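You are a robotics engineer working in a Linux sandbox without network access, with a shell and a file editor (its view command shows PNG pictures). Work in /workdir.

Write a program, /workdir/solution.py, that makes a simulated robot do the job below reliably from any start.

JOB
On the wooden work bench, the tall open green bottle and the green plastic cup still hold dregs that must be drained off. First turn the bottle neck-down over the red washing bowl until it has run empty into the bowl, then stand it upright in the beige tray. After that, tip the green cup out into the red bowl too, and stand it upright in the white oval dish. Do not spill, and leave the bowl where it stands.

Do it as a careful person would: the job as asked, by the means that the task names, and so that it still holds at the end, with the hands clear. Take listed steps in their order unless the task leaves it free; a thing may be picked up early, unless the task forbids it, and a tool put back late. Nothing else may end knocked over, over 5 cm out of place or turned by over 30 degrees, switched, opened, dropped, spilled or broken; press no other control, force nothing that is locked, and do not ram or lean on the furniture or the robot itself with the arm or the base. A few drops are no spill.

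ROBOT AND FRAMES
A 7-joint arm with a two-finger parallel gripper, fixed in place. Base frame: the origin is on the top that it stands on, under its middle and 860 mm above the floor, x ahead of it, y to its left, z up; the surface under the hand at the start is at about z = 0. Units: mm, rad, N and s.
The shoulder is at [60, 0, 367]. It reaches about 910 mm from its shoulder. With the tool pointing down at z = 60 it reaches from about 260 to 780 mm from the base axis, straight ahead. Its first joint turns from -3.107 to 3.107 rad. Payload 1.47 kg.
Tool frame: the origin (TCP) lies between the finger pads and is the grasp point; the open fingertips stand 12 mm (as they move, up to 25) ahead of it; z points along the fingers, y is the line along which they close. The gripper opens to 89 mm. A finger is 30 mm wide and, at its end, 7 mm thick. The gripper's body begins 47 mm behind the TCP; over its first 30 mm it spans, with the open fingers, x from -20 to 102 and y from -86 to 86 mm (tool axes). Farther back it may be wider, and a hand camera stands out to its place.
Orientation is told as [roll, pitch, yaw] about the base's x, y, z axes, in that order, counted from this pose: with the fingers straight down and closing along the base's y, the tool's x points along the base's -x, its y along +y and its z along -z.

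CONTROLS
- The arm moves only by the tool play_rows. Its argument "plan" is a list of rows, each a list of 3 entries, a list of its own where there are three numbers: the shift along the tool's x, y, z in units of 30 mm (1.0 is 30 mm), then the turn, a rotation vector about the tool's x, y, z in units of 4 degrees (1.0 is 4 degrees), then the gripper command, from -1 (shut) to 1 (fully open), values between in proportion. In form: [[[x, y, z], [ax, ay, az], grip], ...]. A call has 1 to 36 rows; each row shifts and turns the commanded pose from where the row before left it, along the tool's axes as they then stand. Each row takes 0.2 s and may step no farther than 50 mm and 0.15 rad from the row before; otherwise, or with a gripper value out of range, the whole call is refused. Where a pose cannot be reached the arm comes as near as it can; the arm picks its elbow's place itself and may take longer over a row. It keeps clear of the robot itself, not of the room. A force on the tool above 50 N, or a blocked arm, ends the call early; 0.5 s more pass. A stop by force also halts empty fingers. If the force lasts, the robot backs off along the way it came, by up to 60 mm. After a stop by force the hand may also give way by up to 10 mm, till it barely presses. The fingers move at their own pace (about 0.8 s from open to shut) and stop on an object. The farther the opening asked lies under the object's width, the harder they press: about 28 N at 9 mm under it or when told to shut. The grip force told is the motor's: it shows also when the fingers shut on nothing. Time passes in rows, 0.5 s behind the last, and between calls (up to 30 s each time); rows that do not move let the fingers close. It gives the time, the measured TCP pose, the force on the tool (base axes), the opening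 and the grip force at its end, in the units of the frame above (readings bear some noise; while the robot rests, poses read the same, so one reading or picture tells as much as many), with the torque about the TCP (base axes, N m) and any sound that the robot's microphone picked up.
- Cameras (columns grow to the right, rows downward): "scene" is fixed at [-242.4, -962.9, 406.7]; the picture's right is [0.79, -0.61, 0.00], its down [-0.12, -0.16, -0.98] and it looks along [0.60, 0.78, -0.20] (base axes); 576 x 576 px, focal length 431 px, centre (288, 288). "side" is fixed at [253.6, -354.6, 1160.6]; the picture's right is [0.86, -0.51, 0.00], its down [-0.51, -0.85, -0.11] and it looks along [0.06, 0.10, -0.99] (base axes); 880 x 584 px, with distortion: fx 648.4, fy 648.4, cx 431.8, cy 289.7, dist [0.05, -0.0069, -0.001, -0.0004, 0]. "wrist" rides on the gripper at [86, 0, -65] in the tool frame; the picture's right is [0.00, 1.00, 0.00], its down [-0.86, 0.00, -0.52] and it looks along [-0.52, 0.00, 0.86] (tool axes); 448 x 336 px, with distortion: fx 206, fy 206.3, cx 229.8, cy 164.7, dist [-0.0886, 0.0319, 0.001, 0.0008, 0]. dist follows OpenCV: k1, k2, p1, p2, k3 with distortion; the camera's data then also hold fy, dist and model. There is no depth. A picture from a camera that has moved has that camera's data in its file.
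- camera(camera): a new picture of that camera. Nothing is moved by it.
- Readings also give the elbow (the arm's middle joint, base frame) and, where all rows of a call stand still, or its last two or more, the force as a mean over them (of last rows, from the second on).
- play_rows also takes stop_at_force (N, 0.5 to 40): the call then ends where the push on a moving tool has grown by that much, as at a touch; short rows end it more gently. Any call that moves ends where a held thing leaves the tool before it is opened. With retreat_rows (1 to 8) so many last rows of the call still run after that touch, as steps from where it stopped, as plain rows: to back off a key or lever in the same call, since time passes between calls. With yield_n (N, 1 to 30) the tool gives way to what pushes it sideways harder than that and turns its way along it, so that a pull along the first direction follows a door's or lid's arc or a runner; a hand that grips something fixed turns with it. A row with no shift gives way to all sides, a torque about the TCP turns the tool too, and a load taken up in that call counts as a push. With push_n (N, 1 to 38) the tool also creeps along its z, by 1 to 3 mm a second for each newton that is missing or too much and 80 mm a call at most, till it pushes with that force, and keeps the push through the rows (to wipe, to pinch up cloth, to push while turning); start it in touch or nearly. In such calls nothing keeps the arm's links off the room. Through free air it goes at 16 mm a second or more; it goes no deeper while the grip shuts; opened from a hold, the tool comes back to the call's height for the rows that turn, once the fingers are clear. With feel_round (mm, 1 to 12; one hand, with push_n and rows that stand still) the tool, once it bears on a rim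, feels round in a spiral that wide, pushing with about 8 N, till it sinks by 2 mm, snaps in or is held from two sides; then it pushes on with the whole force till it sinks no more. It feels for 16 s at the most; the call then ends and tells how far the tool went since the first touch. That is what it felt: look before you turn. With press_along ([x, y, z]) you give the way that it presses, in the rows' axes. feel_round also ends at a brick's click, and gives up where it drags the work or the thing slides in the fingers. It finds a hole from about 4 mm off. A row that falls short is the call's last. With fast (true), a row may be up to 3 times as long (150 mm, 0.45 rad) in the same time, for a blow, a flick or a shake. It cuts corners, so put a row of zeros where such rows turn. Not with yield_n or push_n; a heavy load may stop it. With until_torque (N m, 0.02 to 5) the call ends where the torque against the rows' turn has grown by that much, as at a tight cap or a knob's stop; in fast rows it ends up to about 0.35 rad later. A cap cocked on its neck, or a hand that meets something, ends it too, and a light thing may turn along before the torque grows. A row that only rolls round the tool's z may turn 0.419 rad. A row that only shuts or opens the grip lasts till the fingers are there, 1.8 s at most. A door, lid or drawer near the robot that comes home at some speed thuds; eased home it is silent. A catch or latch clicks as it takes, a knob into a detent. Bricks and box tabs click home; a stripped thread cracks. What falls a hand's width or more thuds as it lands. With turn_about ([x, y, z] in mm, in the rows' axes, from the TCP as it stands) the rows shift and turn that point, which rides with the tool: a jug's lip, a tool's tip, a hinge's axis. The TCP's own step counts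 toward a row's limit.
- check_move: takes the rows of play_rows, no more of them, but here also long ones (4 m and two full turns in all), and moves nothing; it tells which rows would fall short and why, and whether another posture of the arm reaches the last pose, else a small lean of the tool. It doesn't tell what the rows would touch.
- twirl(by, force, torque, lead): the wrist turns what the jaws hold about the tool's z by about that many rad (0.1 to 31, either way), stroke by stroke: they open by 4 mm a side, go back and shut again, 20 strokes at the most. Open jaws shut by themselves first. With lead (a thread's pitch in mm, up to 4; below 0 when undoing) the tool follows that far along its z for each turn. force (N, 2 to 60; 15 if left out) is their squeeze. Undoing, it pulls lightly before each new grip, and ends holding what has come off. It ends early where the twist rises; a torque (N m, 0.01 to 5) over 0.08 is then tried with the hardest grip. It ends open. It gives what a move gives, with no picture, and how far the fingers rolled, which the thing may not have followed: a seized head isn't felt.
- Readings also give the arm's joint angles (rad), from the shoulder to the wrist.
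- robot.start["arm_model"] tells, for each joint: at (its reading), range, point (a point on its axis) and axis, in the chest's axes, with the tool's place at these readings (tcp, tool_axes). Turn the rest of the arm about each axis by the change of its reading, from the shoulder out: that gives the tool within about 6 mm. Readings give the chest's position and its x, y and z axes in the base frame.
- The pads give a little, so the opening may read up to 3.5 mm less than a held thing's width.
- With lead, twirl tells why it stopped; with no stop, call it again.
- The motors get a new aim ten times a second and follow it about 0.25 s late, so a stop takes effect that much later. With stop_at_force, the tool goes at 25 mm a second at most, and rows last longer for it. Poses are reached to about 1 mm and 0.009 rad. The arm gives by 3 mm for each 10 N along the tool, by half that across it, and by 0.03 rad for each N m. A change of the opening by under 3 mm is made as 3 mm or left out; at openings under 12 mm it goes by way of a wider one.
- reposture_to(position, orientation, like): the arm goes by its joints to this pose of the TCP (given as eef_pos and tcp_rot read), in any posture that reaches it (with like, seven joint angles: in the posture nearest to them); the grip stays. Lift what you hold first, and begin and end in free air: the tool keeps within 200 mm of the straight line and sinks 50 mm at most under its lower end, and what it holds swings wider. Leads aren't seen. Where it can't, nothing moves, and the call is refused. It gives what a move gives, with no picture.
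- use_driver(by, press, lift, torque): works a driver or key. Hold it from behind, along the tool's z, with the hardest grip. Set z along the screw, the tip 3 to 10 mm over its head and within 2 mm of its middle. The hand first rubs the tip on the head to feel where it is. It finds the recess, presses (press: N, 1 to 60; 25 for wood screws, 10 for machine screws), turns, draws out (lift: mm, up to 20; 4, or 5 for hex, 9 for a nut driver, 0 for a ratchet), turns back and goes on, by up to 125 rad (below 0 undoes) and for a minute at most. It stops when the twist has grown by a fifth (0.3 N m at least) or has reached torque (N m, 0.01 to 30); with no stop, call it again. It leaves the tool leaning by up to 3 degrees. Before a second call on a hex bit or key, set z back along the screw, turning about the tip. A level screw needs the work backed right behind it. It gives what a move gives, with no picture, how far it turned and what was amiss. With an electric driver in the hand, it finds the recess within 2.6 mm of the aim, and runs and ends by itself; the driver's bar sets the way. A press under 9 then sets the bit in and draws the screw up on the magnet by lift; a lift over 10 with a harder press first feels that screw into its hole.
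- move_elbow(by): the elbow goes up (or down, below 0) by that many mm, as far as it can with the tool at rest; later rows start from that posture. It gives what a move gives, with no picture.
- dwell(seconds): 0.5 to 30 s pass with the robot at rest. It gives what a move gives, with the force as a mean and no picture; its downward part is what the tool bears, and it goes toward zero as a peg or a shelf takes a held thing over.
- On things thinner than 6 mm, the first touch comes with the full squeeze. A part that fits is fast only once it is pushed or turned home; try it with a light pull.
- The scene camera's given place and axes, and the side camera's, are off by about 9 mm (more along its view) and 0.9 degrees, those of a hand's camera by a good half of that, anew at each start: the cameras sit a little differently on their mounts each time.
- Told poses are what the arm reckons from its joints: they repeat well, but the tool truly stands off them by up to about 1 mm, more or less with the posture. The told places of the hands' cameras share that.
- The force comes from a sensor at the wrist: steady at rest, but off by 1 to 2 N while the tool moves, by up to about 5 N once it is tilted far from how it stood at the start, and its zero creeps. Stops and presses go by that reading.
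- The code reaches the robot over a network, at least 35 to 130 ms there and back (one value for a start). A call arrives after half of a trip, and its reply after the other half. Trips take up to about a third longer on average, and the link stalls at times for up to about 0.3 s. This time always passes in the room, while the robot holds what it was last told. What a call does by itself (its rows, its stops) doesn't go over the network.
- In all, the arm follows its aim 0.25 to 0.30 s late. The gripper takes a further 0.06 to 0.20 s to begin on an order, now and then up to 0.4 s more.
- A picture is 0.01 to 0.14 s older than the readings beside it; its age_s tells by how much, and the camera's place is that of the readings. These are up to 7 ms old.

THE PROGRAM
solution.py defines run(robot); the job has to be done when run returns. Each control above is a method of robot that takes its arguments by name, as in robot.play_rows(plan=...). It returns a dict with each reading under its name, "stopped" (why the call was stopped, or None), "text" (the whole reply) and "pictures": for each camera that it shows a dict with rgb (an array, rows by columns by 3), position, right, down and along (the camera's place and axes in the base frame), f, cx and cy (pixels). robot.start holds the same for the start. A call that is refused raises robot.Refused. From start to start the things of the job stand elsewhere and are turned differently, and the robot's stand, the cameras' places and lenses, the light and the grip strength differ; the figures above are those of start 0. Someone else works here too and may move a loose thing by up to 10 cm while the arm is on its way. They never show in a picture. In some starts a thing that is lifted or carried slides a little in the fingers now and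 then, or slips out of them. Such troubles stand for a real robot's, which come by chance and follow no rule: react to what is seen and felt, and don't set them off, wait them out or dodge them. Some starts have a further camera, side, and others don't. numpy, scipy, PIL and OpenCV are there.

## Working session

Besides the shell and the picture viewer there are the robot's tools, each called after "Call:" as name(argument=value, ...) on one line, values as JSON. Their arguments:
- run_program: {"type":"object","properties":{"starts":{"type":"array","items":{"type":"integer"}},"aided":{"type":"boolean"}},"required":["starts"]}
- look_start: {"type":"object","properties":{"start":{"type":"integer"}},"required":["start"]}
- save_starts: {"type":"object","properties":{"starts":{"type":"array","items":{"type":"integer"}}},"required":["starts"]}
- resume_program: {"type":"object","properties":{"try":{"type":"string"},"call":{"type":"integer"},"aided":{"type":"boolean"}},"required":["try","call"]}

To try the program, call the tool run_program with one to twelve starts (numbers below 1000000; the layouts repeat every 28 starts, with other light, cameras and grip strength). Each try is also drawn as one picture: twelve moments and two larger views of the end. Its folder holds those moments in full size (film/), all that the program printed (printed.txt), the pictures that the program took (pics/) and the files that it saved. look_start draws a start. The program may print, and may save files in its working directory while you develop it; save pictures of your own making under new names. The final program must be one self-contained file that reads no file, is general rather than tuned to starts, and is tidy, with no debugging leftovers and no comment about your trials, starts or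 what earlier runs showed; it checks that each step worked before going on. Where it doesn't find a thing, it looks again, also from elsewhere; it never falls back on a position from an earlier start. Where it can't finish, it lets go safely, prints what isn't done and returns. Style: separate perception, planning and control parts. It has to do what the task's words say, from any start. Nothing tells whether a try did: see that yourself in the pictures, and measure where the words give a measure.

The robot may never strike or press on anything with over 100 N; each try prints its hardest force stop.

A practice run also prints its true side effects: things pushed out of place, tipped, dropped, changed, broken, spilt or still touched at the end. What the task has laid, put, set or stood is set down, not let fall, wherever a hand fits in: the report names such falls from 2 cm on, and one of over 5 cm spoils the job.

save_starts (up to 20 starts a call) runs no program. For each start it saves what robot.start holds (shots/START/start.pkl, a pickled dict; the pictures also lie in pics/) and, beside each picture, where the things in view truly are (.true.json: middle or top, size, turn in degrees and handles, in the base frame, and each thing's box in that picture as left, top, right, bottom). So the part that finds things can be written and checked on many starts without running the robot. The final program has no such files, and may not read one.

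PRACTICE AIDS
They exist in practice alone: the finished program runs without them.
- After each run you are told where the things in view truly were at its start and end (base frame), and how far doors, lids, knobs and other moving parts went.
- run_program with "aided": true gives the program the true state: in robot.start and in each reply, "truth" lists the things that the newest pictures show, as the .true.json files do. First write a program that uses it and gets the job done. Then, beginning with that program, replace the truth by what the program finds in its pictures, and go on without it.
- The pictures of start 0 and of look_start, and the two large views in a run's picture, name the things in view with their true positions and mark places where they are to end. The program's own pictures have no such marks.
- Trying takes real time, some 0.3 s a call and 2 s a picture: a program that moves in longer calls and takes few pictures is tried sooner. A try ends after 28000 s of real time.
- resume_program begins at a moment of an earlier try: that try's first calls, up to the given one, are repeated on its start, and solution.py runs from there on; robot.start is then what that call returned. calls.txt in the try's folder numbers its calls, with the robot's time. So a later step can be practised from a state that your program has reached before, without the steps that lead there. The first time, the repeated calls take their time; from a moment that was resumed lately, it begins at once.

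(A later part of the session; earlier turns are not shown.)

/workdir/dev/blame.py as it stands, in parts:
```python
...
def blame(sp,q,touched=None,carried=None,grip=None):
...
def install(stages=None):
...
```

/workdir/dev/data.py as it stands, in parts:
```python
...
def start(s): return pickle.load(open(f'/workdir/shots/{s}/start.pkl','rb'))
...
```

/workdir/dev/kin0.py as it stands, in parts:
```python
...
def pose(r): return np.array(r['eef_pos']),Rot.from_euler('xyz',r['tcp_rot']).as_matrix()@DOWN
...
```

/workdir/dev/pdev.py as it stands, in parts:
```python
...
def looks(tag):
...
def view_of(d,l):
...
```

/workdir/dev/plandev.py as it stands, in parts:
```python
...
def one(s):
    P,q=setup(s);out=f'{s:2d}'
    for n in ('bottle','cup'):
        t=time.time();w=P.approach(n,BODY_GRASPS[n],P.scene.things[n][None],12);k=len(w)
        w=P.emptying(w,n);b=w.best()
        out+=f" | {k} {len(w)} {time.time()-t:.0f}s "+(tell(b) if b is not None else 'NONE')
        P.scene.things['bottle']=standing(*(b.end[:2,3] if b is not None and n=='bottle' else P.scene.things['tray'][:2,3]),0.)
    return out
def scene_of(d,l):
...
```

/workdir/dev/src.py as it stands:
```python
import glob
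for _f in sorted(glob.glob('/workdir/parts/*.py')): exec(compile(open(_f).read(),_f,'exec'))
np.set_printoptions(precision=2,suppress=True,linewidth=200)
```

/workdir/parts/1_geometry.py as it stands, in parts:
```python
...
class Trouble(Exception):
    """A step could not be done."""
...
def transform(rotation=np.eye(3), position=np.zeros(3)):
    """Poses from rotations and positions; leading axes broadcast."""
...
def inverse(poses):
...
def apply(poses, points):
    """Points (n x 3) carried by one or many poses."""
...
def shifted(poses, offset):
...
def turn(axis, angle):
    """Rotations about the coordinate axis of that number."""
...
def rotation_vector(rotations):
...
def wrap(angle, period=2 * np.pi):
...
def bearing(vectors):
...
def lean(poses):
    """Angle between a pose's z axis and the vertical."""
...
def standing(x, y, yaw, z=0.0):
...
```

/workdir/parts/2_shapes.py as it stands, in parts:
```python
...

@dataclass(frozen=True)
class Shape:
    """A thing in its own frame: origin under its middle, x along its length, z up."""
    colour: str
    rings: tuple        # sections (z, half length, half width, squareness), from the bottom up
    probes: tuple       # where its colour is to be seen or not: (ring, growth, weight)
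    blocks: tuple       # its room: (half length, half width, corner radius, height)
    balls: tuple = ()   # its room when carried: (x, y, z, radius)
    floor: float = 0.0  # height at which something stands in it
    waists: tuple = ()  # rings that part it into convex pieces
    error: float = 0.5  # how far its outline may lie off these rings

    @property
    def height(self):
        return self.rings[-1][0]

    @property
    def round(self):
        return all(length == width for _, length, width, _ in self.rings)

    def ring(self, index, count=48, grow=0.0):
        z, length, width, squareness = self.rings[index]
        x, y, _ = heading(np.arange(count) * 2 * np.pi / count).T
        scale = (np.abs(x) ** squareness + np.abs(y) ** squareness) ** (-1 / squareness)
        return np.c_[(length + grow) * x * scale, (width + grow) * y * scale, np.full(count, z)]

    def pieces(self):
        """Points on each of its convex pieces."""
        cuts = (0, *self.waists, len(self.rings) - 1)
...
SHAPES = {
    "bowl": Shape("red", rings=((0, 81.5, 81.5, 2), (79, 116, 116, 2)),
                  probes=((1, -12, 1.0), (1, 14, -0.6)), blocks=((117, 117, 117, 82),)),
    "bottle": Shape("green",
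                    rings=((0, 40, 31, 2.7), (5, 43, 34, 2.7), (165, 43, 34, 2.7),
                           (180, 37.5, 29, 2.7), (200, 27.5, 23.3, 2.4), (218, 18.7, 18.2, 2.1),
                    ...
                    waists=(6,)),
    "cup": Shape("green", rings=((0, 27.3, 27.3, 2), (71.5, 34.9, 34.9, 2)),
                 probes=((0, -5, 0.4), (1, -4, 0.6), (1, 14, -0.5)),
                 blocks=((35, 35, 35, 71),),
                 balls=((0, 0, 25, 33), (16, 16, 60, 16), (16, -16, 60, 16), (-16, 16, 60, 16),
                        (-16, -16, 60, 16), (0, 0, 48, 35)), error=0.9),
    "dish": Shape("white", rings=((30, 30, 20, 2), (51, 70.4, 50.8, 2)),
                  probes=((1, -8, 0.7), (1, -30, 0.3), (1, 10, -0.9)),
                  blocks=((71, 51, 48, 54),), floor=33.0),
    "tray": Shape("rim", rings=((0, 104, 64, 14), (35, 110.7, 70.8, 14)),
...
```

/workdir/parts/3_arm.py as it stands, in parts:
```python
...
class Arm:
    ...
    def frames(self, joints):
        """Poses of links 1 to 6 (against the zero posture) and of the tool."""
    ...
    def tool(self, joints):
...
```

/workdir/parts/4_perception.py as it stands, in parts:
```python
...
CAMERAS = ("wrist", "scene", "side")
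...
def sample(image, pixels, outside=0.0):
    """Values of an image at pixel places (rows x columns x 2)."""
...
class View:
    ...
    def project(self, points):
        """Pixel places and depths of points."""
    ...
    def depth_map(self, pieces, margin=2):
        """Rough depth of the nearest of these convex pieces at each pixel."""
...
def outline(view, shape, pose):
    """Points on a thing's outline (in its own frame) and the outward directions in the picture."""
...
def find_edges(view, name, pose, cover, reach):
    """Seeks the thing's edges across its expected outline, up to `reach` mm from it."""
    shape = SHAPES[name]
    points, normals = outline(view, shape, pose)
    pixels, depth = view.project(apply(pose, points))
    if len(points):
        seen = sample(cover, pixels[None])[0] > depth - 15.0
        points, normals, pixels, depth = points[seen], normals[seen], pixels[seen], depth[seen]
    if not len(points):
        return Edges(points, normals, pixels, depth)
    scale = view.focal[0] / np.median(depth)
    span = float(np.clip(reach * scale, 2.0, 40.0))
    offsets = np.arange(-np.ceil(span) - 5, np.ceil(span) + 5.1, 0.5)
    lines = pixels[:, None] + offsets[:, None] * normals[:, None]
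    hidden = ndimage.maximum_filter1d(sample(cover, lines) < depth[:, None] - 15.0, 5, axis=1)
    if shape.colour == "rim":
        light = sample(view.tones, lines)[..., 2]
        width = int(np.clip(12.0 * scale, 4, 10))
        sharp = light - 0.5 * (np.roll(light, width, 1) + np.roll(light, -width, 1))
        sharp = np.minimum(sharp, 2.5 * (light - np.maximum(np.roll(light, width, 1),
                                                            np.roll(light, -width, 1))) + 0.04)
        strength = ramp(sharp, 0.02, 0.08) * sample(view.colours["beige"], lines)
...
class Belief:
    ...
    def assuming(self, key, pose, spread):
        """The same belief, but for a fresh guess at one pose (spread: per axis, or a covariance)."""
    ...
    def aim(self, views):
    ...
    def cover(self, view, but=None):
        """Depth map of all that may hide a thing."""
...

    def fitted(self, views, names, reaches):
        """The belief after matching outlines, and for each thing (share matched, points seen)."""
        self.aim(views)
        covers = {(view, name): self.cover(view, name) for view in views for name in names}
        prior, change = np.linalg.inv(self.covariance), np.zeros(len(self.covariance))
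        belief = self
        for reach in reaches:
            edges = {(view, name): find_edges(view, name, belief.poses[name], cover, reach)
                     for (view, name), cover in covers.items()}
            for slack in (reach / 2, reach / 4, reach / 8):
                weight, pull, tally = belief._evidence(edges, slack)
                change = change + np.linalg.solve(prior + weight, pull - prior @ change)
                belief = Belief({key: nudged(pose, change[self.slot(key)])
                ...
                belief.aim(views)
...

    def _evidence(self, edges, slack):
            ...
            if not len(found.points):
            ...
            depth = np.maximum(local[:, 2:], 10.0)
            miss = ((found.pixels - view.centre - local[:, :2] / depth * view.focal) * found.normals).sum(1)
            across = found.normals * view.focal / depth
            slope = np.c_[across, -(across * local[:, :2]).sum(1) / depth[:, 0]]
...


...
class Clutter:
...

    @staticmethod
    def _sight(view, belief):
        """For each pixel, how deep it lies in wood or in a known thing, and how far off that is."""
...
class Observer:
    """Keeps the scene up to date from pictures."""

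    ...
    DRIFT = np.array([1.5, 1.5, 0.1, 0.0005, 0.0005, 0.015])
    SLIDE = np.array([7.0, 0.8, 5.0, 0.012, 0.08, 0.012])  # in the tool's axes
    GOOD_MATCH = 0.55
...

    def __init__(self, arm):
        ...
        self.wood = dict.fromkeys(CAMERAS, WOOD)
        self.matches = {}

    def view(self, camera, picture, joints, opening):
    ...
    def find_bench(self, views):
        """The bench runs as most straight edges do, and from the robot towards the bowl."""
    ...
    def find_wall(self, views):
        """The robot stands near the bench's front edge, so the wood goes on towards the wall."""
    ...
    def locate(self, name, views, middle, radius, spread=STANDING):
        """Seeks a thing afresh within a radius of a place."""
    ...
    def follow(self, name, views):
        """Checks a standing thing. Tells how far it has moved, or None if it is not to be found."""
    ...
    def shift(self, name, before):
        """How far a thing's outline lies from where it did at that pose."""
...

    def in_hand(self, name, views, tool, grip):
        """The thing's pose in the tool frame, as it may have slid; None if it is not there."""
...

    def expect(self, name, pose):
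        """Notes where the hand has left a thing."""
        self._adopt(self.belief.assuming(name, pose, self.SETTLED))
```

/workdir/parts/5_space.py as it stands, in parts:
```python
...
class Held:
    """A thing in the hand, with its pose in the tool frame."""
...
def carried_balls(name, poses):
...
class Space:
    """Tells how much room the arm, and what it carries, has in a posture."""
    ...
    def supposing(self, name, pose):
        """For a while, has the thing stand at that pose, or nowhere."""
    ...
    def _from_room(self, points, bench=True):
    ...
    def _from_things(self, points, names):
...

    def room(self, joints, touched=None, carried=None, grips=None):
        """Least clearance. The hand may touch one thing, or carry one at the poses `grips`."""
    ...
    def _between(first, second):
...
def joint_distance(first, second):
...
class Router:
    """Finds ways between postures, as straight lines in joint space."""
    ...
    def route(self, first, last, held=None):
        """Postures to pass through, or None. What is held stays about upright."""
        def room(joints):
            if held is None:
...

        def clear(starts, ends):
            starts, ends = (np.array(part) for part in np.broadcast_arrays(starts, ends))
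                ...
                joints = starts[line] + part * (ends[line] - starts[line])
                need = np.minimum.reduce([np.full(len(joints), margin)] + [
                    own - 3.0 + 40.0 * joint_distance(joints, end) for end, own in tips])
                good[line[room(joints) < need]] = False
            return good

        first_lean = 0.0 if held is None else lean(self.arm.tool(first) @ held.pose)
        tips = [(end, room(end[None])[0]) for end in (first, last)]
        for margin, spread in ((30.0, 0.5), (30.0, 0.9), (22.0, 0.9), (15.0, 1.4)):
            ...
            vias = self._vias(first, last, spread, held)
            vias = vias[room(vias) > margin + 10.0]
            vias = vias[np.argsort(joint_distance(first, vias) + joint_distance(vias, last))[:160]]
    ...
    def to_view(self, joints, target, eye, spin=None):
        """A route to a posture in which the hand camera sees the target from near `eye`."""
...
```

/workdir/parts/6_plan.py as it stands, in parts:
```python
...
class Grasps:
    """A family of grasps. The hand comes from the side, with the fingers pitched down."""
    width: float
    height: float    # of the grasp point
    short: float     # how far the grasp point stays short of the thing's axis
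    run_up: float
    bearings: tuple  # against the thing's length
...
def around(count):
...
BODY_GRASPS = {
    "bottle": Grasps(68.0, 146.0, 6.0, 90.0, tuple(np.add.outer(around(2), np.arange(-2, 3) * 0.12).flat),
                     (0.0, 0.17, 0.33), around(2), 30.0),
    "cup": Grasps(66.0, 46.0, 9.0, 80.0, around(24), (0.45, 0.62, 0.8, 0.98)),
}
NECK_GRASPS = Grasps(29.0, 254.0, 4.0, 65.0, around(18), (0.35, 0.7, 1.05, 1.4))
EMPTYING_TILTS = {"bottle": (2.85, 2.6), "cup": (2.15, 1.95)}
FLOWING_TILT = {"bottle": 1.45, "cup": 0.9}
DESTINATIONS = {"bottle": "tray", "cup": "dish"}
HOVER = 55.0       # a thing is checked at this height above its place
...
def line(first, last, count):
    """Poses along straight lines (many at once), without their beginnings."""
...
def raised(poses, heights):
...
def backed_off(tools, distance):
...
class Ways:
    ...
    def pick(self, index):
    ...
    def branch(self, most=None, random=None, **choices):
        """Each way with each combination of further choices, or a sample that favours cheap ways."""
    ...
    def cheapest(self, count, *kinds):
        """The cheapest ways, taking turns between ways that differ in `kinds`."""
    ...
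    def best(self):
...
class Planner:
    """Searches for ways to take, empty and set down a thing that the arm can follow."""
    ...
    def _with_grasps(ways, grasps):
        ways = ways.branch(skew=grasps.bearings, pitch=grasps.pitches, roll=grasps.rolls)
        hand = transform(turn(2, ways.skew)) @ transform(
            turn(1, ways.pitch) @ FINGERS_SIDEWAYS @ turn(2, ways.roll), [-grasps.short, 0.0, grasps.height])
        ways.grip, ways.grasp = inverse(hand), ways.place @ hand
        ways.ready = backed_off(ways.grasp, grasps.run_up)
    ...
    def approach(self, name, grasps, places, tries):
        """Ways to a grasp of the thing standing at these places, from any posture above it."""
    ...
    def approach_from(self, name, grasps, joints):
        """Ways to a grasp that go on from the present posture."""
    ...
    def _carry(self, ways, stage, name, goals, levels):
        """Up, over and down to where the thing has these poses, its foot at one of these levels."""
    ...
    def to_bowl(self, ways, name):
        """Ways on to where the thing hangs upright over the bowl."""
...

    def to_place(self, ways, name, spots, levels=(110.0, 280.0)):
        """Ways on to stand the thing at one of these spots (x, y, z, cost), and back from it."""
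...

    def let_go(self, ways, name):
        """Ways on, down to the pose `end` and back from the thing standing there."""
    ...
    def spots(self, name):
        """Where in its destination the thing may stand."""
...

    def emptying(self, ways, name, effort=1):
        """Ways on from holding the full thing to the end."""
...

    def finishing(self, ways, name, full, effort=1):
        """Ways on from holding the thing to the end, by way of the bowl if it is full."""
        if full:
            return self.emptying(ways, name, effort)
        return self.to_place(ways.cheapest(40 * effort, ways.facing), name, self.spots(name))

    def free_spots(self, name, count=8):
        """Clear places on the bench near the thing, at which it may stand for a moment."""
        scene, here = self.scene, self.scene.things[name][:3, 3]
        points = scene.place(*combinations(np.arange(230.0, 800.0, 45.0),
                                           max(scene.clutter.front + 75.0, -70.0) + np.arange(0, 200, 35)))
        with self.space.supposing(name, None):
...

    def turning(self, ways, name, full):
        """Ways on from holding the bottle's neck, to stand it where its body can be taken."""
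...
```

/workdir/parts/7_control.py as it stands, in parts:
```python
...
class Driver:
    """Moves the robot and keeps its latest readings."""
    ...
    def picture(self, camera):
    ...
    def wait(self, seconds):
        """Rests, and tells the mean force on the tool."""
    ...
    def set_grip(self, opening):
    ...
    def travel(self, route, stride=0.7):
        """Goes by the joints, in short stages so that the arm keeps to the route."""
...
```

```bash
cd /workdir/dev; export OMP_NUM_THREADS=1 OPENBLAS_NUM_THREADS=1; python - <<'E'
from pdev import *
for t,n in [('010_start6',79),('010_start6',82),('010_start1',73),('010_start1',76),('010_start17',81),('010_start17',84),('009_start6',95),('009_start6',118)]:
    d=looks(t);l=d['by'][n];o,v=view_of(d,l);o.belief.aim([v]);P=o.belief.poses['cup']
    e=find_edges(v,'cup',P,o.belief.cover(v,'cup'),6.);k=(e.strength>.6)&(e.points[:,2]>70)
    rays=np.c_[(e.pixels[k]-v.centre)/v.focal,np.ones(k.sum())]@v.pose[:3,:3].T
    p=v.pose[:3,3]+rays*((70-v.pose[2,3])/rays[:,2:]);T=[x for x in l['truth'] if x['name']=='dosing cup'][0]
    p=(p-T['centre'])@turn(2,np.radians(T['yaw']));a=bearing(p);r=np.hypot(p[:,0],p[:,1])
    A=np.c_[np.ones(len(a)),np.cos(a),np.sin(a),np.cos(2*a),np.sin(2*a)]
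    w=np.ones(len(a))
    for _ in range(8): x=np.linalg.lstsq(A*w[:,None],r*w,rcond=None)[0];w=1/np.sqrt(1+((r-A@x)/.4)**2)
    print(t,n,k.sum(),x,np.median(np.abs(r-A@x)).round(2),T['size'],'z',P[2,3].round(1))
E
```

```text
010_start6 79 127 [35.46 -0.14 -1.25  0.11  0.34] 0.13 [72.0, 68.0, 70.0] z -2.2
010_start6 82 105 [35.92 -0.09 -0.88  0.01 -0.06] 0.08 [72.0, 68.0, 70.0] z -1.9
010_start1 73 83 [35.53 -0.79 -0.38  0.05  0.08] 0.12 [72.0, 68.0, 70.0] z -3.7
010_start1 76 93 [35.55 -1.32 -0.5   0.07 -0.01] 0.12 [72.0, 68.0, 70.0] z -3.4
010_start17 81 99 [35.93  0.53  0.43 -0.01 -0.11] 0.11 [72.0, 68.0, 70.0] z -2.0
010_start17 84 131 [35.84  1.08  0.14  0.04  0.04] 0.08 [72.0, 68.0, 70.0] z -1.6
009_start6 95 118 [36.09 -1.27 -0.75 -0.07 -0.06] 0.1 [72.0, 68.0, 70.0] z 0.5
009_start6 118 118 [35.94 -0.99 -0.96 -0.03 -0.04] 0.09 [72.0, 68.0, 70.0] z 0.7
```

```bash
cd /workdir; cat > dev/edit.py <<'E'
def sub(p,a,b):
    p='/workdir/parts/'+p;s=open(p).read();assert s.count(a)==1,(p,a,s.count(a));open(p,'w').write(s.replace(a,b))
def between(p,a,z,b):
    "replaces from a up to (not including) z"
    p='/workdir/parts/'+p;s=open(p).read();assert s.count(a)==1,(p,a,s.count(a));i=s.index(a);j=s.index(z,i) if z else len(s);open(p,'w').write(s[:i]+b+s[j:])
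E
cd dev; python - <<'E'
from edit import *
between('2_shapes.py','    "cup": Shape(','    "dish"','''    "cup": Shape("green",
                 rings=((0, 27.3, 27.3, 2), (66, 33.3, 33.3, 2), (68.5, 35.7, 35.7, 2), (70, 35.7, 35.7, 2)),
                 probes=((0, -5, 0.4), (3, -6, 0.6), (3, 12, -0.5)),
                 blocks=((36, 36, 36, 71),),
                 balls=((0, 0, 25, 33), (16, 16, 60, 16), (16, -16, 60, 16), (-16, 16, 60, 16),
                        (-16, -16, 60, 16), (0, 0, 48, 35)),
                 waists=(1,), error=0.8),
''')
sub('6_plan.py','Grasps(66.0, 46.0, 9.0, 80.0','Grasps(68.0, 46.0, 9.0, 80.0')
# ---- perception: edges against an imprint
between('4_perception.py','@dataclass\nclass Edges:','    scale = view.focal[0] / np.median(depth)','''@dataclass
class Edges:
    """Where the edges of one thing were found in one view."""
    points: np.ndarray    # of its outline, in the thing's frame
    normals: np.ndarray
    pixels: np.ndarray
    strength: np.ndarray  # 0 where no edge was found

    def misses(self, view, pose):
        """By how many pixels each edge lies outside the outline."""
        return ((self.pixels - view.project(apply(pose, self.points))[0]) * self.normals).sum(1)


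def find_edges(view, name, pose, cover, reach, imprint=None):
    """Seeks the thing's edges across its expected outline, up to `reach` mm from it.

    An imprint (points, normals, misses) from an earlier picture stands in for the outline.
    """
    shape = SHAPES[name]
    points, normals, *known = imprint or outline(view, shape, pose)
    pixels, depth = view.project(apply(pose, points))
    bias = known[0] if known else np.zeros(len(points))
    if len(points):
        seen = sample(cover, pixels[None])[0] > depth - 15.0
        points, normals, pixels, depth, bias = (part[seen] for part in (points, normals, pixels, depth, bias))
    if not len(points):
        return Edges(points, normals, pixels, depth)
''')
sub('4_perception.py','lines = pixels[:, None] + offsets[:, None] * normals[:, None]','lines = pixels[:, None] + (bias[:, None] + offsets)[..., None] * normals[:, None]')
sub('4_perception.py','def fitted(self, views, names, reaches):','def fitted(self, views, names, reaches, imprint=None):')
sub('4_perception.py','find_edges(view, name, belief.poses[name], cover, reach)','find_edges(view, name, belief.poses[name], cover, reach, imprint)')
sub('4_perception.py','''            miss = ((found.pixels - view.centre - local[:, :2] / depth * view.focal) * found.normals).sum(1)
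''','''            miss = found.misses(view, self.poses[name])
''')
sub('4_perception.py','SLIDE = np.array([7.0, 0.8, 5.0, 0.012, 0.08, 0.012])','SLIDE = np.array([4.0, 0.5, 3.0, 0.008, 0.04, 0.008])')
between('4_perception.py','    def in_hand(','    def expect(','''    def note_grip(self, name, view, tool, grip):
        """Takes an imprint of the held thing's outline in the hand camera's picture."""
        self.belief.aim([view])
        edges = find_edges(view, name, tool @ grip, view.depth_map(view.body), 6.0)
        kept = edges.strength > 0.5
        self.imprint = edges.points[kept], edges.normals[kept], edges.misses(view, tool @ grip)[kept]
        self.imprint_mount = self.belief.poses["wrist"]

    def in_hand(self, name, view, tool, grip):
        """The held thing's pose in the tool frame, changed if its outline has left the imprint."""
        back = inverse(grip)
        motions = np.block([[back[:3, :3], np.cross(back[:3, 3], back[:3, :3].T).T],
                            [np.zeros((3, 3)), back[:3, :3]]])
        spread = motions @ np.diag(np.square(self.SLIDE)) @ motions.T
        spread[5, 5] += 0.05 ** 2
        belief = self.belief.assuming("wrist", self.imprint_mount, np.full(6, 1e-4))
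        belief, matches = belief.assuming(name, tool @ grip, spread).fitted(
            [view], [name], (12.0, 8.0, 4.0), self.imprint)
        share, count = self.matches[name] = matches[name]
        if share > self.GOOD_MATCH and count >= self.FEWEST_POINTS:
            points, normals, _ = self.imprint
            old, new = (view.project(apply(pose, points))[0] for pose in (tool @ grip, belief.poses[name]))
            self.moved = np.median(np.abs(((new - old) * normals).sum(1)))
            if self.moved > 2.0:
                grip = inverse(tool) @ belief.poses[name]
        self.expect(name, tool @ grip)
        return grip

''')
sub('4_perception.py','''        """Notes where the hand has left a thing."""''','''        """Notes where the hand holds a thing, or has left it."""''')
sub('4_perception.py','''        self.matches = {}
''','''        self.imprint = self.imprint_mount = None
        self.matches = {}
''')
# ---- room for each ball
between('5_space.py','    def room(self,','    @staticmethod\n    def _between','''    def rooms(self, joints, touched=None, carried=None, grips=None):
        """Clearance of each ball. The hand may touch one thing, or carry one at the poses `grips`."""
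        arm = self.arm
        balls = arm.balls(joints)
        others = [name for name in self.scene.things if name not in (touched, carried)]
        points, radii = balls[..., self.outer, :], arm.radii[self.outer]
        distance = np.minimum(self._from_room(points), self._from_things(points, others))
        if touched in self.scene.things:
            distance[..., ~self.hand] = np.minimum(
                distance[..., ~self.hand], self._from_things(points[..., ~self.hand, :], [touched]))
        apart = self._between(balls, balls) - arm.radii[:, None] - arm.radii
        rooms = [distance - radii, apart[..., self.pairs[0], self.pairs[1]].min(-1, keepdims=True)]
        if carried:
            points, radii = carried_balls(carried, arm.tool(joints) @ grips)
            inner = arm.links < 6
            own = (self._between(points, balls[..., inner, :]) - arm.radii[inner]).min(-1)
            rooms.append(np.minimum.reduce([self._from_room(points), self._from_things(points, others), own])
                         - radii)
        return np.concatenate(rooms, -1)

    def room(self, joints, touched=None, carried=None, grips=None):
        return self.rooms(joints, touched, carried, grips).min(-1)

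''')
between('5_space.py','        def room(joints):','        def clear(','''        def rooms(joints):
            if held is None:
                return self.space.rooms(joints)
            upright = lean(self.arm.tool(joints) @ held.pose) < max(0.3, first_lean + 0.1)
            return np.where(upright[:, None], self.space.rooms(joints, None, held.name, held.pose), -100.0)

''')
sub('5_space.py','''                need = np.minimum.reduce([np.full(len(joints), margin)] + [
                    own - 3.0 + 40.0 * joint_distance(joints, end) for end, own in tips])
                good[line[room(joints) < need]] = False
''','''                need = np.minimum(*(own - 3.0 + 40.0 * joint_distance(joints, end)[:, None]
                                    for end, own in tips))
                good[line[(rooms(joints) < np.minimum(need, margin)).any(-1)]] = False
''')
sub('5_space.py','tips = [(end, room(end[None])[0]) for end in (first, last)]','tips = [(end, rooms(end[None])) for end in (first, last)]')
sub('5_space.py','vias = vias[room(vias) > margin + 10.0]','vias = vias[rooms(vias).min(-1) > margin + 10.0]')
E
export OMP_NUM_THREADS=1 OPENBLAS_NUM_THREADS=1; cat > imprint.py <<'E'
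from pdev import *
for tag in sys.argv[1:]:
    d=looks(tag);keep=None;o_=tag
    for l in d['looks']:
        if not l['held']: keep=None;continue
        if l['cam']!='wrist': continue
        o,v=view_of(d,l);name=l['held'][0];tool=l['tool']
        if keep is None:
            g0=g=l['held'][1];o.note_grip(name,v,tool,g);keep=o.imprint,o.imprint_mount;o_+=f'\n  {name} {l["n"]} n={len(o.imprint[0])}:';continue
        o.imprint,o.imprint_mount=keep;o.moved=-1;n=o.in_hand(name,v,tool,g)
        o_+=f' {l["n"]}:{o.matches[name][0]:.2f},{o.moved:.1f}'
        if n is not g:
            c=np.array([[0,0,SHAPES[name].height/2]]);g=n
            o_+=f"<{(apply(g,c)-apply(g0,c))[0].round(1)} {np.degrees(rotation_vector(g[:3,:3]@g0[:3,:3].T)).round(1)}>"
    print(o_)
E
python imprint.py 009_start6 010_start6 010_start0 010_start1 010_start17
```

```text
009_start6
  bottle 27 n=138: 31:0.92,0.8 58:0.77,0.7 62:0.92,0.7 66:0.98,1.1
  cup 122 n=105: 126:0.89,0.6 157:0.87,2.3<[-0.1  1.2  1. ] [-0.1 -0.1  0.2]> 161:0.88,1.1
010_start6
  bottle 25 n=138: 27:0.98,0.0 31:0.97,1.1 37:0.86,2.0<[-0.5  0.4  0.7] [1.3 0.6 0.1]> 50:0.74,1.5 55:0.97,0.9 59:0.97,2.1<[0.2 0.  1. ] [-0.   0.4 -0.1]>
  cup 82 n=105: 84:0.96,0.5 88:0.98,0.1 94:0.97,0.5 106:0.95,1.4 111:0.97,0.8 115:0.96,8.7<[ 6.9 -0.5  1.3] [ 0.  -1.1 -0.1]>
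010_start0
  bottle 27 n=31: 29:0.87,0.1 32:0.47,-1.0 37:0.51,-1.0
010_start1
  bottle 22 n=44: 24:0.75,0.8 28:0.56,0.6 34:0.61,1.5 47:0.59,1.3 52:0.42,-1.0 56:0.40,-1.0
  cup 76 n=96: 78:0.95,0.5 83:0.86,1.1 89:0.90,1.3 101:0.82,4.7<[ 3.2  1.  -0.4] [-0.1 -0.6  0.3]> 106:0.88,0.6 109:0.86,0.6
010_start17
  bottle 26 n=112: 28:0.97,0.6 32:0.94,1.2 38:0.84,0.9 51:0.84,6.6<[-1.4 -0.9  0.1] [-6.   0.1 -0.5]> 56:0.94,5.2<[ 0.  -0.2 -0.7] [-1.7 -0.2 -0.1]> 60:0.93,2.2<[-0.6 -0.3 -2.1] [-2.4 -1.  -0.4]>
  cup 84 n=131: 86:0.94,0.7 90:0.93,0.6 96:0.96,1.0 108:0.93,1.4 113:0.92,0.3 118:0.89,2.5<[ 0.1 -1.2 -0.1] [ 0.2 -0.3 -0.4]>
```

```bash
cd /workdir/dev; python - <<'E'
from edit import *
between('4_perception.py','    def in_hand(','    def expect(','''    def in_hand(self, name, view, tool, grip):
        """The held thing's pose in the tool frame, changed if its outline has left the imprint."""
        back = inverse(grip)
        motions = np.block([[back[:3, :3], np.cross(back[:3, 3], back[:3, :3].T).T],
                            [np.zeros((3, 3)), back[:3, :3]]])
        spread = motions @ np.diag(np.square(self.SLIDE)) @ motions.T
        spread[5, 5] += 0.05 ** 2
        belief = self.belief.assuming("wrist", self.imprint_mount, np.full(6, 1e-4))
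        belief.aim([view])
        edges = find_edges(view, name, tool @ grip, view.depth_map(view.body), 12.0, self.imprint)
        misses = np.abs(edges.misses(view, tool @ grip))[edges.strength > 0.5]
        if len(misses) >= self.FEWEST_POINTS and np.median(misses) > 2.0:
            belief, matches = belief.assuming(name, tool @ grip, spread).fitted(
                [view], [name], (12.0, 8.0, 4.0), self.imprint)
            self.matches[name] = matches[name]
            if matches[name][0] > self.GOOD_MATCH:
                grip = inverse(tool) @ belief.poses[name]
        self.expect(name, tool @ grip)
        return grip

''')
between('6_plan.py','    def to_place(','    def let_go(','''    def to_place(self, ways, name, spots, levels=(110.0, 280.0), effort=1):
        """Ways on to stand the thing at one of these spots (x, y, z, cost), and back from it."""
        ways = ways.branch(1500 * effort, self.random, spot=np.arange(len(spots)),
                           leaving=around(24 * effort), slant=(0.0,) if effort == 1 else (0.0, 0.06, -0.06))
        x, y, z, cost = spots[ways.spot].T
        ways.cost = ways.cost + cost + 30.0 * np.abs(ways.slant)
        ways.end = (standing(x, y, bearing(spots[ways.spot, :3] - SHOULDER) + ways.leaving, z)
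                    @ transform(turn(1, ways.slant) @ turn(2, -ways.facing)))
        return self.let_go(self._carry(ways, "transfer", name, raised(ways.end, HOVER), levels), name)

''')
between('6_plan.py','    def emptying(','    def free_spots(','''    def finishing(self, ways, name, full, effort=1):
        """Ways on from holding the thing to the end, by way of the bowl if it is full."""
        def kinds(ways):
            return ways.facing, ways.grip[:, 0, 2], ways.joints[:, 6].round() // 2

        if full:
            ways = self.to_bowl(ways.cheapest(50 * effort, *kinds(ways)), name)
            ways = self.pour(ways, name, 4000 * effort)
        return self.to_place(ways.cheapest(20, *kinds(ways)), name, self.spots(name), effort=effort)

''')
between('6_plan.py','    def turning(',None,'''    def setting_aside(self, ways, name, effort=1):
        """Ways on from holding the thing to stand it on the bench."""
        return self.to_place(ways.cheapest(25, ways.facing), name, self.free_spots(name),
                             (HOVER, 130.0, 280.0), effort)

    def turning(self, ways, name, full, effort=1):
        """Ways on from holding the thing, to stand it where a new grasp leads to the end."""
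        ways, grasps = self.setting_aside(ways, name, effort), BODY_GRASPS[name]
        if SHAPES[name].round:
            ways = ways.cheapest(6, ways.spot)
        else:
            ways = ways.cheapest(70, ways.spot, np.round(wrap(bearing(ways.end[:, :3, 0]), np.pi) / 0.3))
            grasps = replace(grasps, bearings=around(2))
        places = standing(*ways.end[:, :2, 3].T, bearing(ways.end[:, :3, 0]))
        with self.space.supposing(name, None):
            after = self.approach(name, grasps, places, 4)
            after.cost = after.cost + 0.5 * ways.cost[after.origin]
            after = self.finishing(after, name, full)
        ways = ways.pick(after.origin)
        ways.cost = after.cost + 0.5 * ways.cost
        return ways


''')
sub('plandev.py'.join(['../dev/','']),'P.emptying(w,n)','P.finishing(w,n,True)')
E
cat > ../parts/8_job.py <<'E'
# ======================================================================================
# The job
# ======================================================================================

# Looks over the bench: (target, eye) as (along, back, up), and the camera's spin against the bench.
SURVEY_LOOKS = (((400, 0, 40), (350, 0, 560), 0.0), ((760, 70, 40), (700, 40, 540), np.pi / 2),
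                ((520, 110, 40), (520, -300, 450), None), ((380, 60, 40), (620, 120, 500), None))
SQUEEZE = {"bottle": 14.0, "cup": 10.0}  # how far under the width the fingers are told to close
MOST_SETBACKS = 8


class Setback(Trouble):
    """A step went wrong in a way that a new attempt may mend."""


def note(*parts):
    pass


class Job:
    """Does the steps in their order, and checks each before going on."""

    def __init__(self, robot):
        self.robot, self.arm = robot, Arm(robot.start)
        self.driver, self.observer = Driver(robot, self.arm), Observer(self.arm)
        self.scene = self.observer.scene
        self.space, random = Space(self.arm, self.scene), np.random.default_rng(0)
        self.router, self.planner = Router(self.space, random), Planner(self.space, random)
        self.cameras = [camera for camera in CAMERAS if camera in robot.start["pictures"]]
        self.held, self.grasps = None, None
        self.emptied = set()

    # ---- moving

    def move(self, path, **pace):
        stopped = self.driver.follow(path, **pace)
        if self.held and self.driver.opening < self.grasps.width - 8.0:
            stopped = f"the {self.held.name} has left the fingers"
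            self.held = None
        if stopped:
            raise Setback(stopped)

    def go_to(self, find_route):
        """Follows a route, and asks for a new one whenever the arm has left it."""
        for _ in range(5):
            route = find_route(self.driver.joints)
            if route is None:
                return False
            stopped = self.driver.travel(route)
            note("travel", len(route), stopped)
            if not stopped:
                return True
        return False

    def rise(self):
        """Takes the empty hand straight up, out from among the things."""
        lowest = (self.arm.balls(self.driver.joints)[:, 2] - self.arm.radii)[self.arm.links == HAND].min()
        if lowest < TALLEST:
            self.driver.follow([raised(self.driver.pose, TALLEST + 20.0 - lowest)])

    # ---- looking

    def views(self, cameras=("wrist",)):
        return [self.observer.view(camera, self.driver.picture(camera), self.driver.joints,
                                   self.driver.opening) for camera in cameras]

    def view_from(self, target, eye, spin=None):
        self.go_to(lambda joints: self.router.to_view(joints, target, eye, spin))
        return self.views()

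    def survey(self):
        scene, driver = self.scene, self.driver
        views = [self.observer.view(camera, self.robot.start["pictures"][camera], driver.joints, driver.opening)
                 for camera in self.cameras]
        self.observer.find_bench(views)
        self.rise()
        for target, eye, spin in SURVEY_LOOKS:
            views += self.view_from(scene.place(*target), scene.place(*eye),
                                    None if spin is None else bearing(scene.along) + spin)
            if not scene.wall_known:
                self.observer.find_wall(views)
        missing = self.observer.survey(views)
        note("survey", missing)
        for name in missing:
            self.look_for(name)

    def look_for(self, name):
        """Looks at a thing's place from above, and over the whole bench if it is not there."""
        scene, views = self.scene, []
        known = [scene.things[name][:3, 3] * [1, 1, 0]] * 2 if name in scene.things else []
        for index, place in enumerate(known + [scene.place(along, 60.0) for along in (300, 550, 800)]):
            offset = scene.place(90.0 if index % 2 else -90.0, -140.0 if index % 2 else -20.0, 480.0)
            views += self.view_from(place + 60.0 * UP, place + offset)
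            if index and self.observer.locate(name, views, place, 400.0):
                return
        raise Trouble(f"the {name} is not to be found")

    def check(self, cameras=("wrist",), needed=None):
        """Updates the scene and the grip from new pictures. Tells how far each thing has moved."""
        views, held = self.views(cameras), self.held
        if held:
            self.held = Held(held.name, self.observer.in_hand(held.name, views[0], self.driver.pose, held.pose))
            if self.held.pose is not held.pose:
                note("slid", (self.held.pose - held.pose)[:3, 3])
        shifts = {name: self.observer.follow(name, views) for name in SHAPES
                  if not (held and name == held.name)}
        note("check", cameras, shifts)
        if needed and shifts[needed] is None:
            raise Setback(f"the {needed} is not where it was")
        return shifts

    def is_in_place(self, name):
        things, base = self.scene.things, DESTINATIONS[name]
        x, y, z = (inverse(things[base]) @ things[name])[:3, 3]
        _, length, width, _ = SHAPES[base].rings[-1]
        return (not self.held and abs(x) < length - 35.0 and abs(y) < width - 25.0
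                and abs(z - SHAPES[base].floor) < 12.0 and lean(things[name]) < 0.2)

    # ---- taking

    def plan_taking(self, name):
        """The best grasp family and way; the bottle may first have to be turned by its neck."""
        planner, full, place = self.planner, name not in self.emptied, self.scene.things[name][None]
        for effort in (1, 3):
            grasps = BODY_GRASPS[name]
            way = planner.finishing(planner.approach(name, grasps, place, 12 * effort), name, full, effort).best()
            if name == "bottle" and (way is None or way.cost > 16.0):
                other = planner.turning(planner.approach(name, NECK_GRASPS, place, 5 * effort), name, full).best()
                if other is not None and (way is None or other.cost + 4.0 < way.cost):
                    grasps, way = NECK_GRASPS, other
            if way is not None:
                return grasps, way
        raise Trouble(f"the arm has no way to take the {name}")

    def take(self, name):
        """Grasps and lifts the thing."""
        planner, driver, full = self.planner, self.driver, name not in self.emptied
        grasps, way = self.plan_taking(name)
        note("plan", name, grasps is NECK_GRASPS, way)
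        posture = way.posture
        if not self.go_to(lambda joints: self.router.route(joints, posture)):
            raise Setback(f"the arm did not get to the {name}")
        self.check(self.cameras, name)
        ways = planner.approach_from(name, grasps, driver.joints)
        way = self.best_way(planner.turning if grasps is NECK_GRASPS else planner.finishing, ways, name, full)
        if way is None:
            raise Setback(f"no way leads to the {name} from here")
        note("replan", name, grasps is NECK_GRASPS, way)
        self.move(way.descend)
        for distance in (0.55 * grasps.run_up, 0.0):
            self.check(needed=name)
            if self.observer.shift(name, way.place) > 15.0:
                raise Setback(f"the {name} has been moved")
            place = self.scene.things[name]
            if SHAPES[name].round:
                place = transform(way.place[:3, :3], place[:3, 3])
            self.move([backed_off(place @ inverse(way.grip), distance)], speed=60.0)
        driver.set_grip(grasps.width - SQUEEZE[name])
        note("gripped", driver.opening, driver.reply["finger_force"])
        if abs(driver.opening - grasps.width) > 6.0:
            raise Setback(f"the fingers missed the {name}")
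        grip = inverse(driver.pose) @ place
        grip[1, 3] = way.grip[1, 3]
        self.held, self.grasps = Held(name, grip), grasps
        self.observer.note_grip(name, *self.views(), driver.pose, grip)
        self.move([raised(driver.pose, HOVER)], speed=60.0)

    # ---- pouring and placing

    @staticmethod
    def best_way(plan, *arguments):
        for effort in (1, 3):
            way = plan(*arguments, effort=effort).best()
            if way is not None:
                return way
        return None

    def holding(self):
        return self.planner.holding(self.driver.joints, self.held.pose)

    def go_on(self, name):
        """Does the next step with the thing in the hand."""
        full = name not in self.emptied
        self.check(self.cameras)
        if self.grasps is not NECK_GRASPS:
            way = self.best_way(self.planner.finishing, self.holding(), name, full)
            if way is not None:
                note("pour" if full else "place", name, way)
                return self.pour(name, way) if full else self.place(name, way)
        way = self.best_way(self.planner.turning, self.holding(), name, full)
        if way is None:
            raise Trouble(f"the arm has no way to go on with the {name}")
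        note("turn", name, way)
        self.move(way.transfer, speed=80.0)
        self.check()
        return self.set_down(name, way.end)

    def arrive(self, path, target):
        """Carries the held thing over the target, and tells how far that now lies from where it did."""
        before = self.scene.things[target]
        self.move(path)
        self.check(self.cameras, target)
        if self.observer.shift(target, before) > 12.0:
            raise Setback(f"the {target} has been moved")
        return (self.scene.things[target] - before)[:3, 3] * [1, 1, 0]

    def pour(self, name, way):
        """Tips the thing over the bowl, until it has run empty, and rights it again."""
        driver, grip = self.driver, self.held.pose
        offset = self.arrive(way.carry, "bowl")
        tipping = shifted(way.tipping, offset)
        flowing = np.searchsorted(np.linspace(0.0, way.tilt, len(tipping)), FLOWING_TILT[name] - 0.2)
        try:
            self.move(tipping[:flowing])
            self.move(tipping[flowing:], speed=60.0, spin=0.25)
            weights = [driver.wait(1.5)[2] for _ in range(3)]
            while abs(weights[-1] - weights[-3]) > 0.06 and len(weights) < 20:
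                weights.append(driver.wait(1.5)[2])
            note("weights", [100 * w for w in weights])
            if lean(driver.pose @ grip) > way.tilt - 0.15:
                self.emptied.add(name)
        finally:
            if self.held:
                self.move(tipping[np.argmin(gap(driver.pose, tipping)[1])::-1])

    def place(self, name, way):
        offset = self.arrive(way.transfer, DESTINATIONS[name])
        self.set_down(name, shifted(way.end, offset))

    def set_down(self, name, place):
        """Lowers the held thing by feel onto its place, lets go and backs off."""
        driver = self.driver
        tool = place @ inverse(self.held.pose)
        self.move([raised(tool, 16.0)], speed=60.0)
        for force in (2.5, 4.0):
            stopped = driver.follow([raised(tool, -16.0)], speed=12.0, stop_at_force=force)
            height = driver.pose[2, 3] - tool[2, 3]
            note("touch", bool(stopped), height)
            if stopped and height < 5.0:
                break
        if not stopped or height > 15.0:
            self.move([raised(tool, HOVER)], speed=60.0)
            raise Setback(f"the {name} did not come to stand")
        self.observer.expect(name, driver.pose @ self.held.pose)
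        self.held = None
        driver.set_grip(FULL_OPENING)
        away = backed_off(driver.pose, 75.0)
        self.move([away], speed=70.0)
        self.check(needed=name)
        self.move([raised(away, 110.0)])

    # ---- the whole

    def drain(self, name):
        """Empties the thing and stands it in its place, going on from where each setback leaves it."""
        setbacks = 0
        for _ in range(4 * MOST_SETBACKS):
            if name in self.emptied and self.is_in_place(name):
                return
            try:
                if self.held:
                    self.go_on(name)
                else:
                    self.take(name)
            except Setback as setback:
                note("setback", setback)
                setbacks += 1
                if setbacks > MOST_SETBACKS:
                    raise
                if not self.held:
                    self.views(self.cameras)
                    self.driver.set_grip(FULL_OPENING)
                    self.driver.follow([backed_off(self.driver.pose, 60.0)], speed=60.0)
                    self.rise()
                    self.look_for(name)
        raise Trouble(f"the {name} does not stay in its place")


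def run(robot):
    job = Job(robot)
    try:
        job.survey()
        for name in DESTINATIONS:
            job.drain(name)
        job.check(job.cameras)
    except Trouble as trouble:
        print("Not done:", trouble)
E
export OMP_NUM_THREADS=1 OPENBLAS_NUM_THREADS=1; python - <<'E'
from plandev import *
d=looks('010_start1');l=d['by'][108];P=scene_of(d,l)
g=l['held'][1]
for e in (1,3):
    t=time.time();w=P.finishing(P.holding(l['q'],g),'cup',False,e);print(len(w),w.cost.min(initial=99),time.time()-t)
t=time.time();w=P.turning(P.holding(l['q'],g),'cup',False);print(len(w),w.cost.min(initial=99),time.time()-t)
E
python plandev.py 6 3 0
```

```text
0 99.0 0.043673038482666016
0 99.0 0.09221029281616211
121 8.67695783659944 0.9777579307556152
 6 | 139 459 3s c5.8 sk0 p0 r0 sd50 t163 f166 sp0 | 303 277 3s c9.3 sk45 p56 r0 sd-50 t123 f189 sp0
 3 | 25 24 1s c25.1 sk180 p19 r0 sd-110 t163 f224 sp0 | 99 199 3s c9.2 sk105 p46 r0 sd70 t123 f179 sp0
 0 | 0 0 0s NONE | 243 91 2s c9.5 sk180 p36 r0 sd-70 t123 f173 sp0
```

```bash
cd /workdir/dev; export OMP_NUM_THREADS=1 OPENBLAS_NUM_THREADS=1; python - <<'E'
from plandev import *
import blame
d=looks('010_start1');l=d['by'][108];P=scene_of(d,l)
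blame.install()
g=l['held'][1];print(inverse(g))
w=P.finishing(P.holding(l['q'],g),'cup',False,3)
g=d['by'][76]['held'][1];print(inverse(g))
w=P.finishing(P.holding(l['q'],g),'cup',False,3);b=w.best();print(b.cost,b.slant,b.leaving,b.level,b.joints)
print(P.scene.things['dish'])
q=np.zeros((40,7));q[:,3]=np.linspace(0,1.2,40);F=P.arm.frames(q);W=apply(F[4],np.array([[35,0,1002.]]))[:,0];print(np.c_[q[:,3],np.linalg.norm(W-SHOULDER,axis=1)][::3].T)
E
```

```text
[[ 0.12 -0.97  0.23 -2.  ]
 [-0.44 -0.26 -0.86  9.07]
 [ 0.89 -0.   -0.46 39.69]
 [ 0.    0.    0.    1.  ]]
   transfer 432>29 sing:20 q4-:16 q7+:11 obj-bottle:7 ok:4 q4+:1 q5-:1
   lower 29>0 L7-dish:26 q4-:3
[[ 0.11 -0.97  0.23 -2.5 ]
 [-0.43 -0.26 -0.87  8.88]
 [ 0.9  -0.   -0.44 45.48]
 [ 0.    0.    0.    1.  ]]
   transfer 432>30 sing:23 q4-:15 q7+:13 ok:6 obj-bottle:3
6.668933223145825 0.0 5.410520681182422 280.0 [ 1.5   0.95 -0.56  1.39 -0.99  0.74  2.  ]
[[  1.    -0.01  -0.   586.22]
 [  0.01   1.     0.01 575.66]
 [  0.    -0.01   1.    -1.69]
 [  0.     0.     0.     1.  ]]
[[  0.     0.09   0.18   0.28   0.37   0.46   0.55   0.65   0.74   0.83   0.92   1.02   1.11   1.2 ]
 [635.49 640.72 644.6  647.11 648.26 648.03 646.43 643.47 639.14 633.46 626.45 618.1  608.46 597.53]]
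```

```bash
cd /workdir/dev; python - <<'E'
from edit import *
between('6_plan.py','        ways = ways.branch(1500 * effort','        return self.let_go(','''        ways = ways.branch(spot=np.arange(len(spots)), leaving=around(24 * effort))
        x, y, z, cost = spots[ways.spot].T
        ways.cost = ways.cost + cost
        ways.end = standing(x, y, bearing(spots[ways.spot, :3] - SHOULDER) + ways.leaving - ways.facing, z)
''')
sub('6_plan.py','''        hand = transform(turn(2, ways.skew)) @ transform(
            turn(1, ways.pitch) @ FINGERS_SIDEWAYS @ turn(2, ways.roll), [-grasps.short, 0.0, grasps.height])
''','''        hand = backed_off(transform(turn(2, ways.skew) @ turn(1, ways.pitch) @ FINGERS_SIDEWAYS
                                    @ turn(2, ways.roll), grasps.height * UP), grasps.short)
''')
sub('6_plan.py','''    height: float    # of the grasp point
    short: float     # how far the grasp point stays short of the thing's axis
''','''    height: float    # at which the fingers cross the thing's axis
    short: float     # how far the grasp point stays short of that axis
''')
sub('6_plan.py','Grasps(29.0, 254.0, 4.0','Grasps(30.0, 250.0, 4.0')
E
export OMP_NUM_THREADS=1 OPENBLAS_NUM_THREADS=1; python plandev.py 1 4 0 17
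```

```text
 1 | 48 492 4s c9.0 sk180 p19 r3 sd50 t163 f166 sp0 | 166 63 2s c11.8 sk165 p36 r0 sd50 t112 f133 sp0
 4 | 101 454 3s c7.4 sk180 p10 r0 sd70 t163 f178 sp0 | 259 44 2s c8.7 sk30 p26 r0 sd70 t123 f168 sp0
 0 | 0 0 0s NONE | 253 126 2s c8.4 sk180 p26 r0 sd30 t123 f165 sp0
17 | 142 434 3s c6.9 sk7 p0 r0 sd50 t163 f166 sp0 | 247 53 2s c9.7 sk120 p36 r0 sd50 t112 f163 sp0
```

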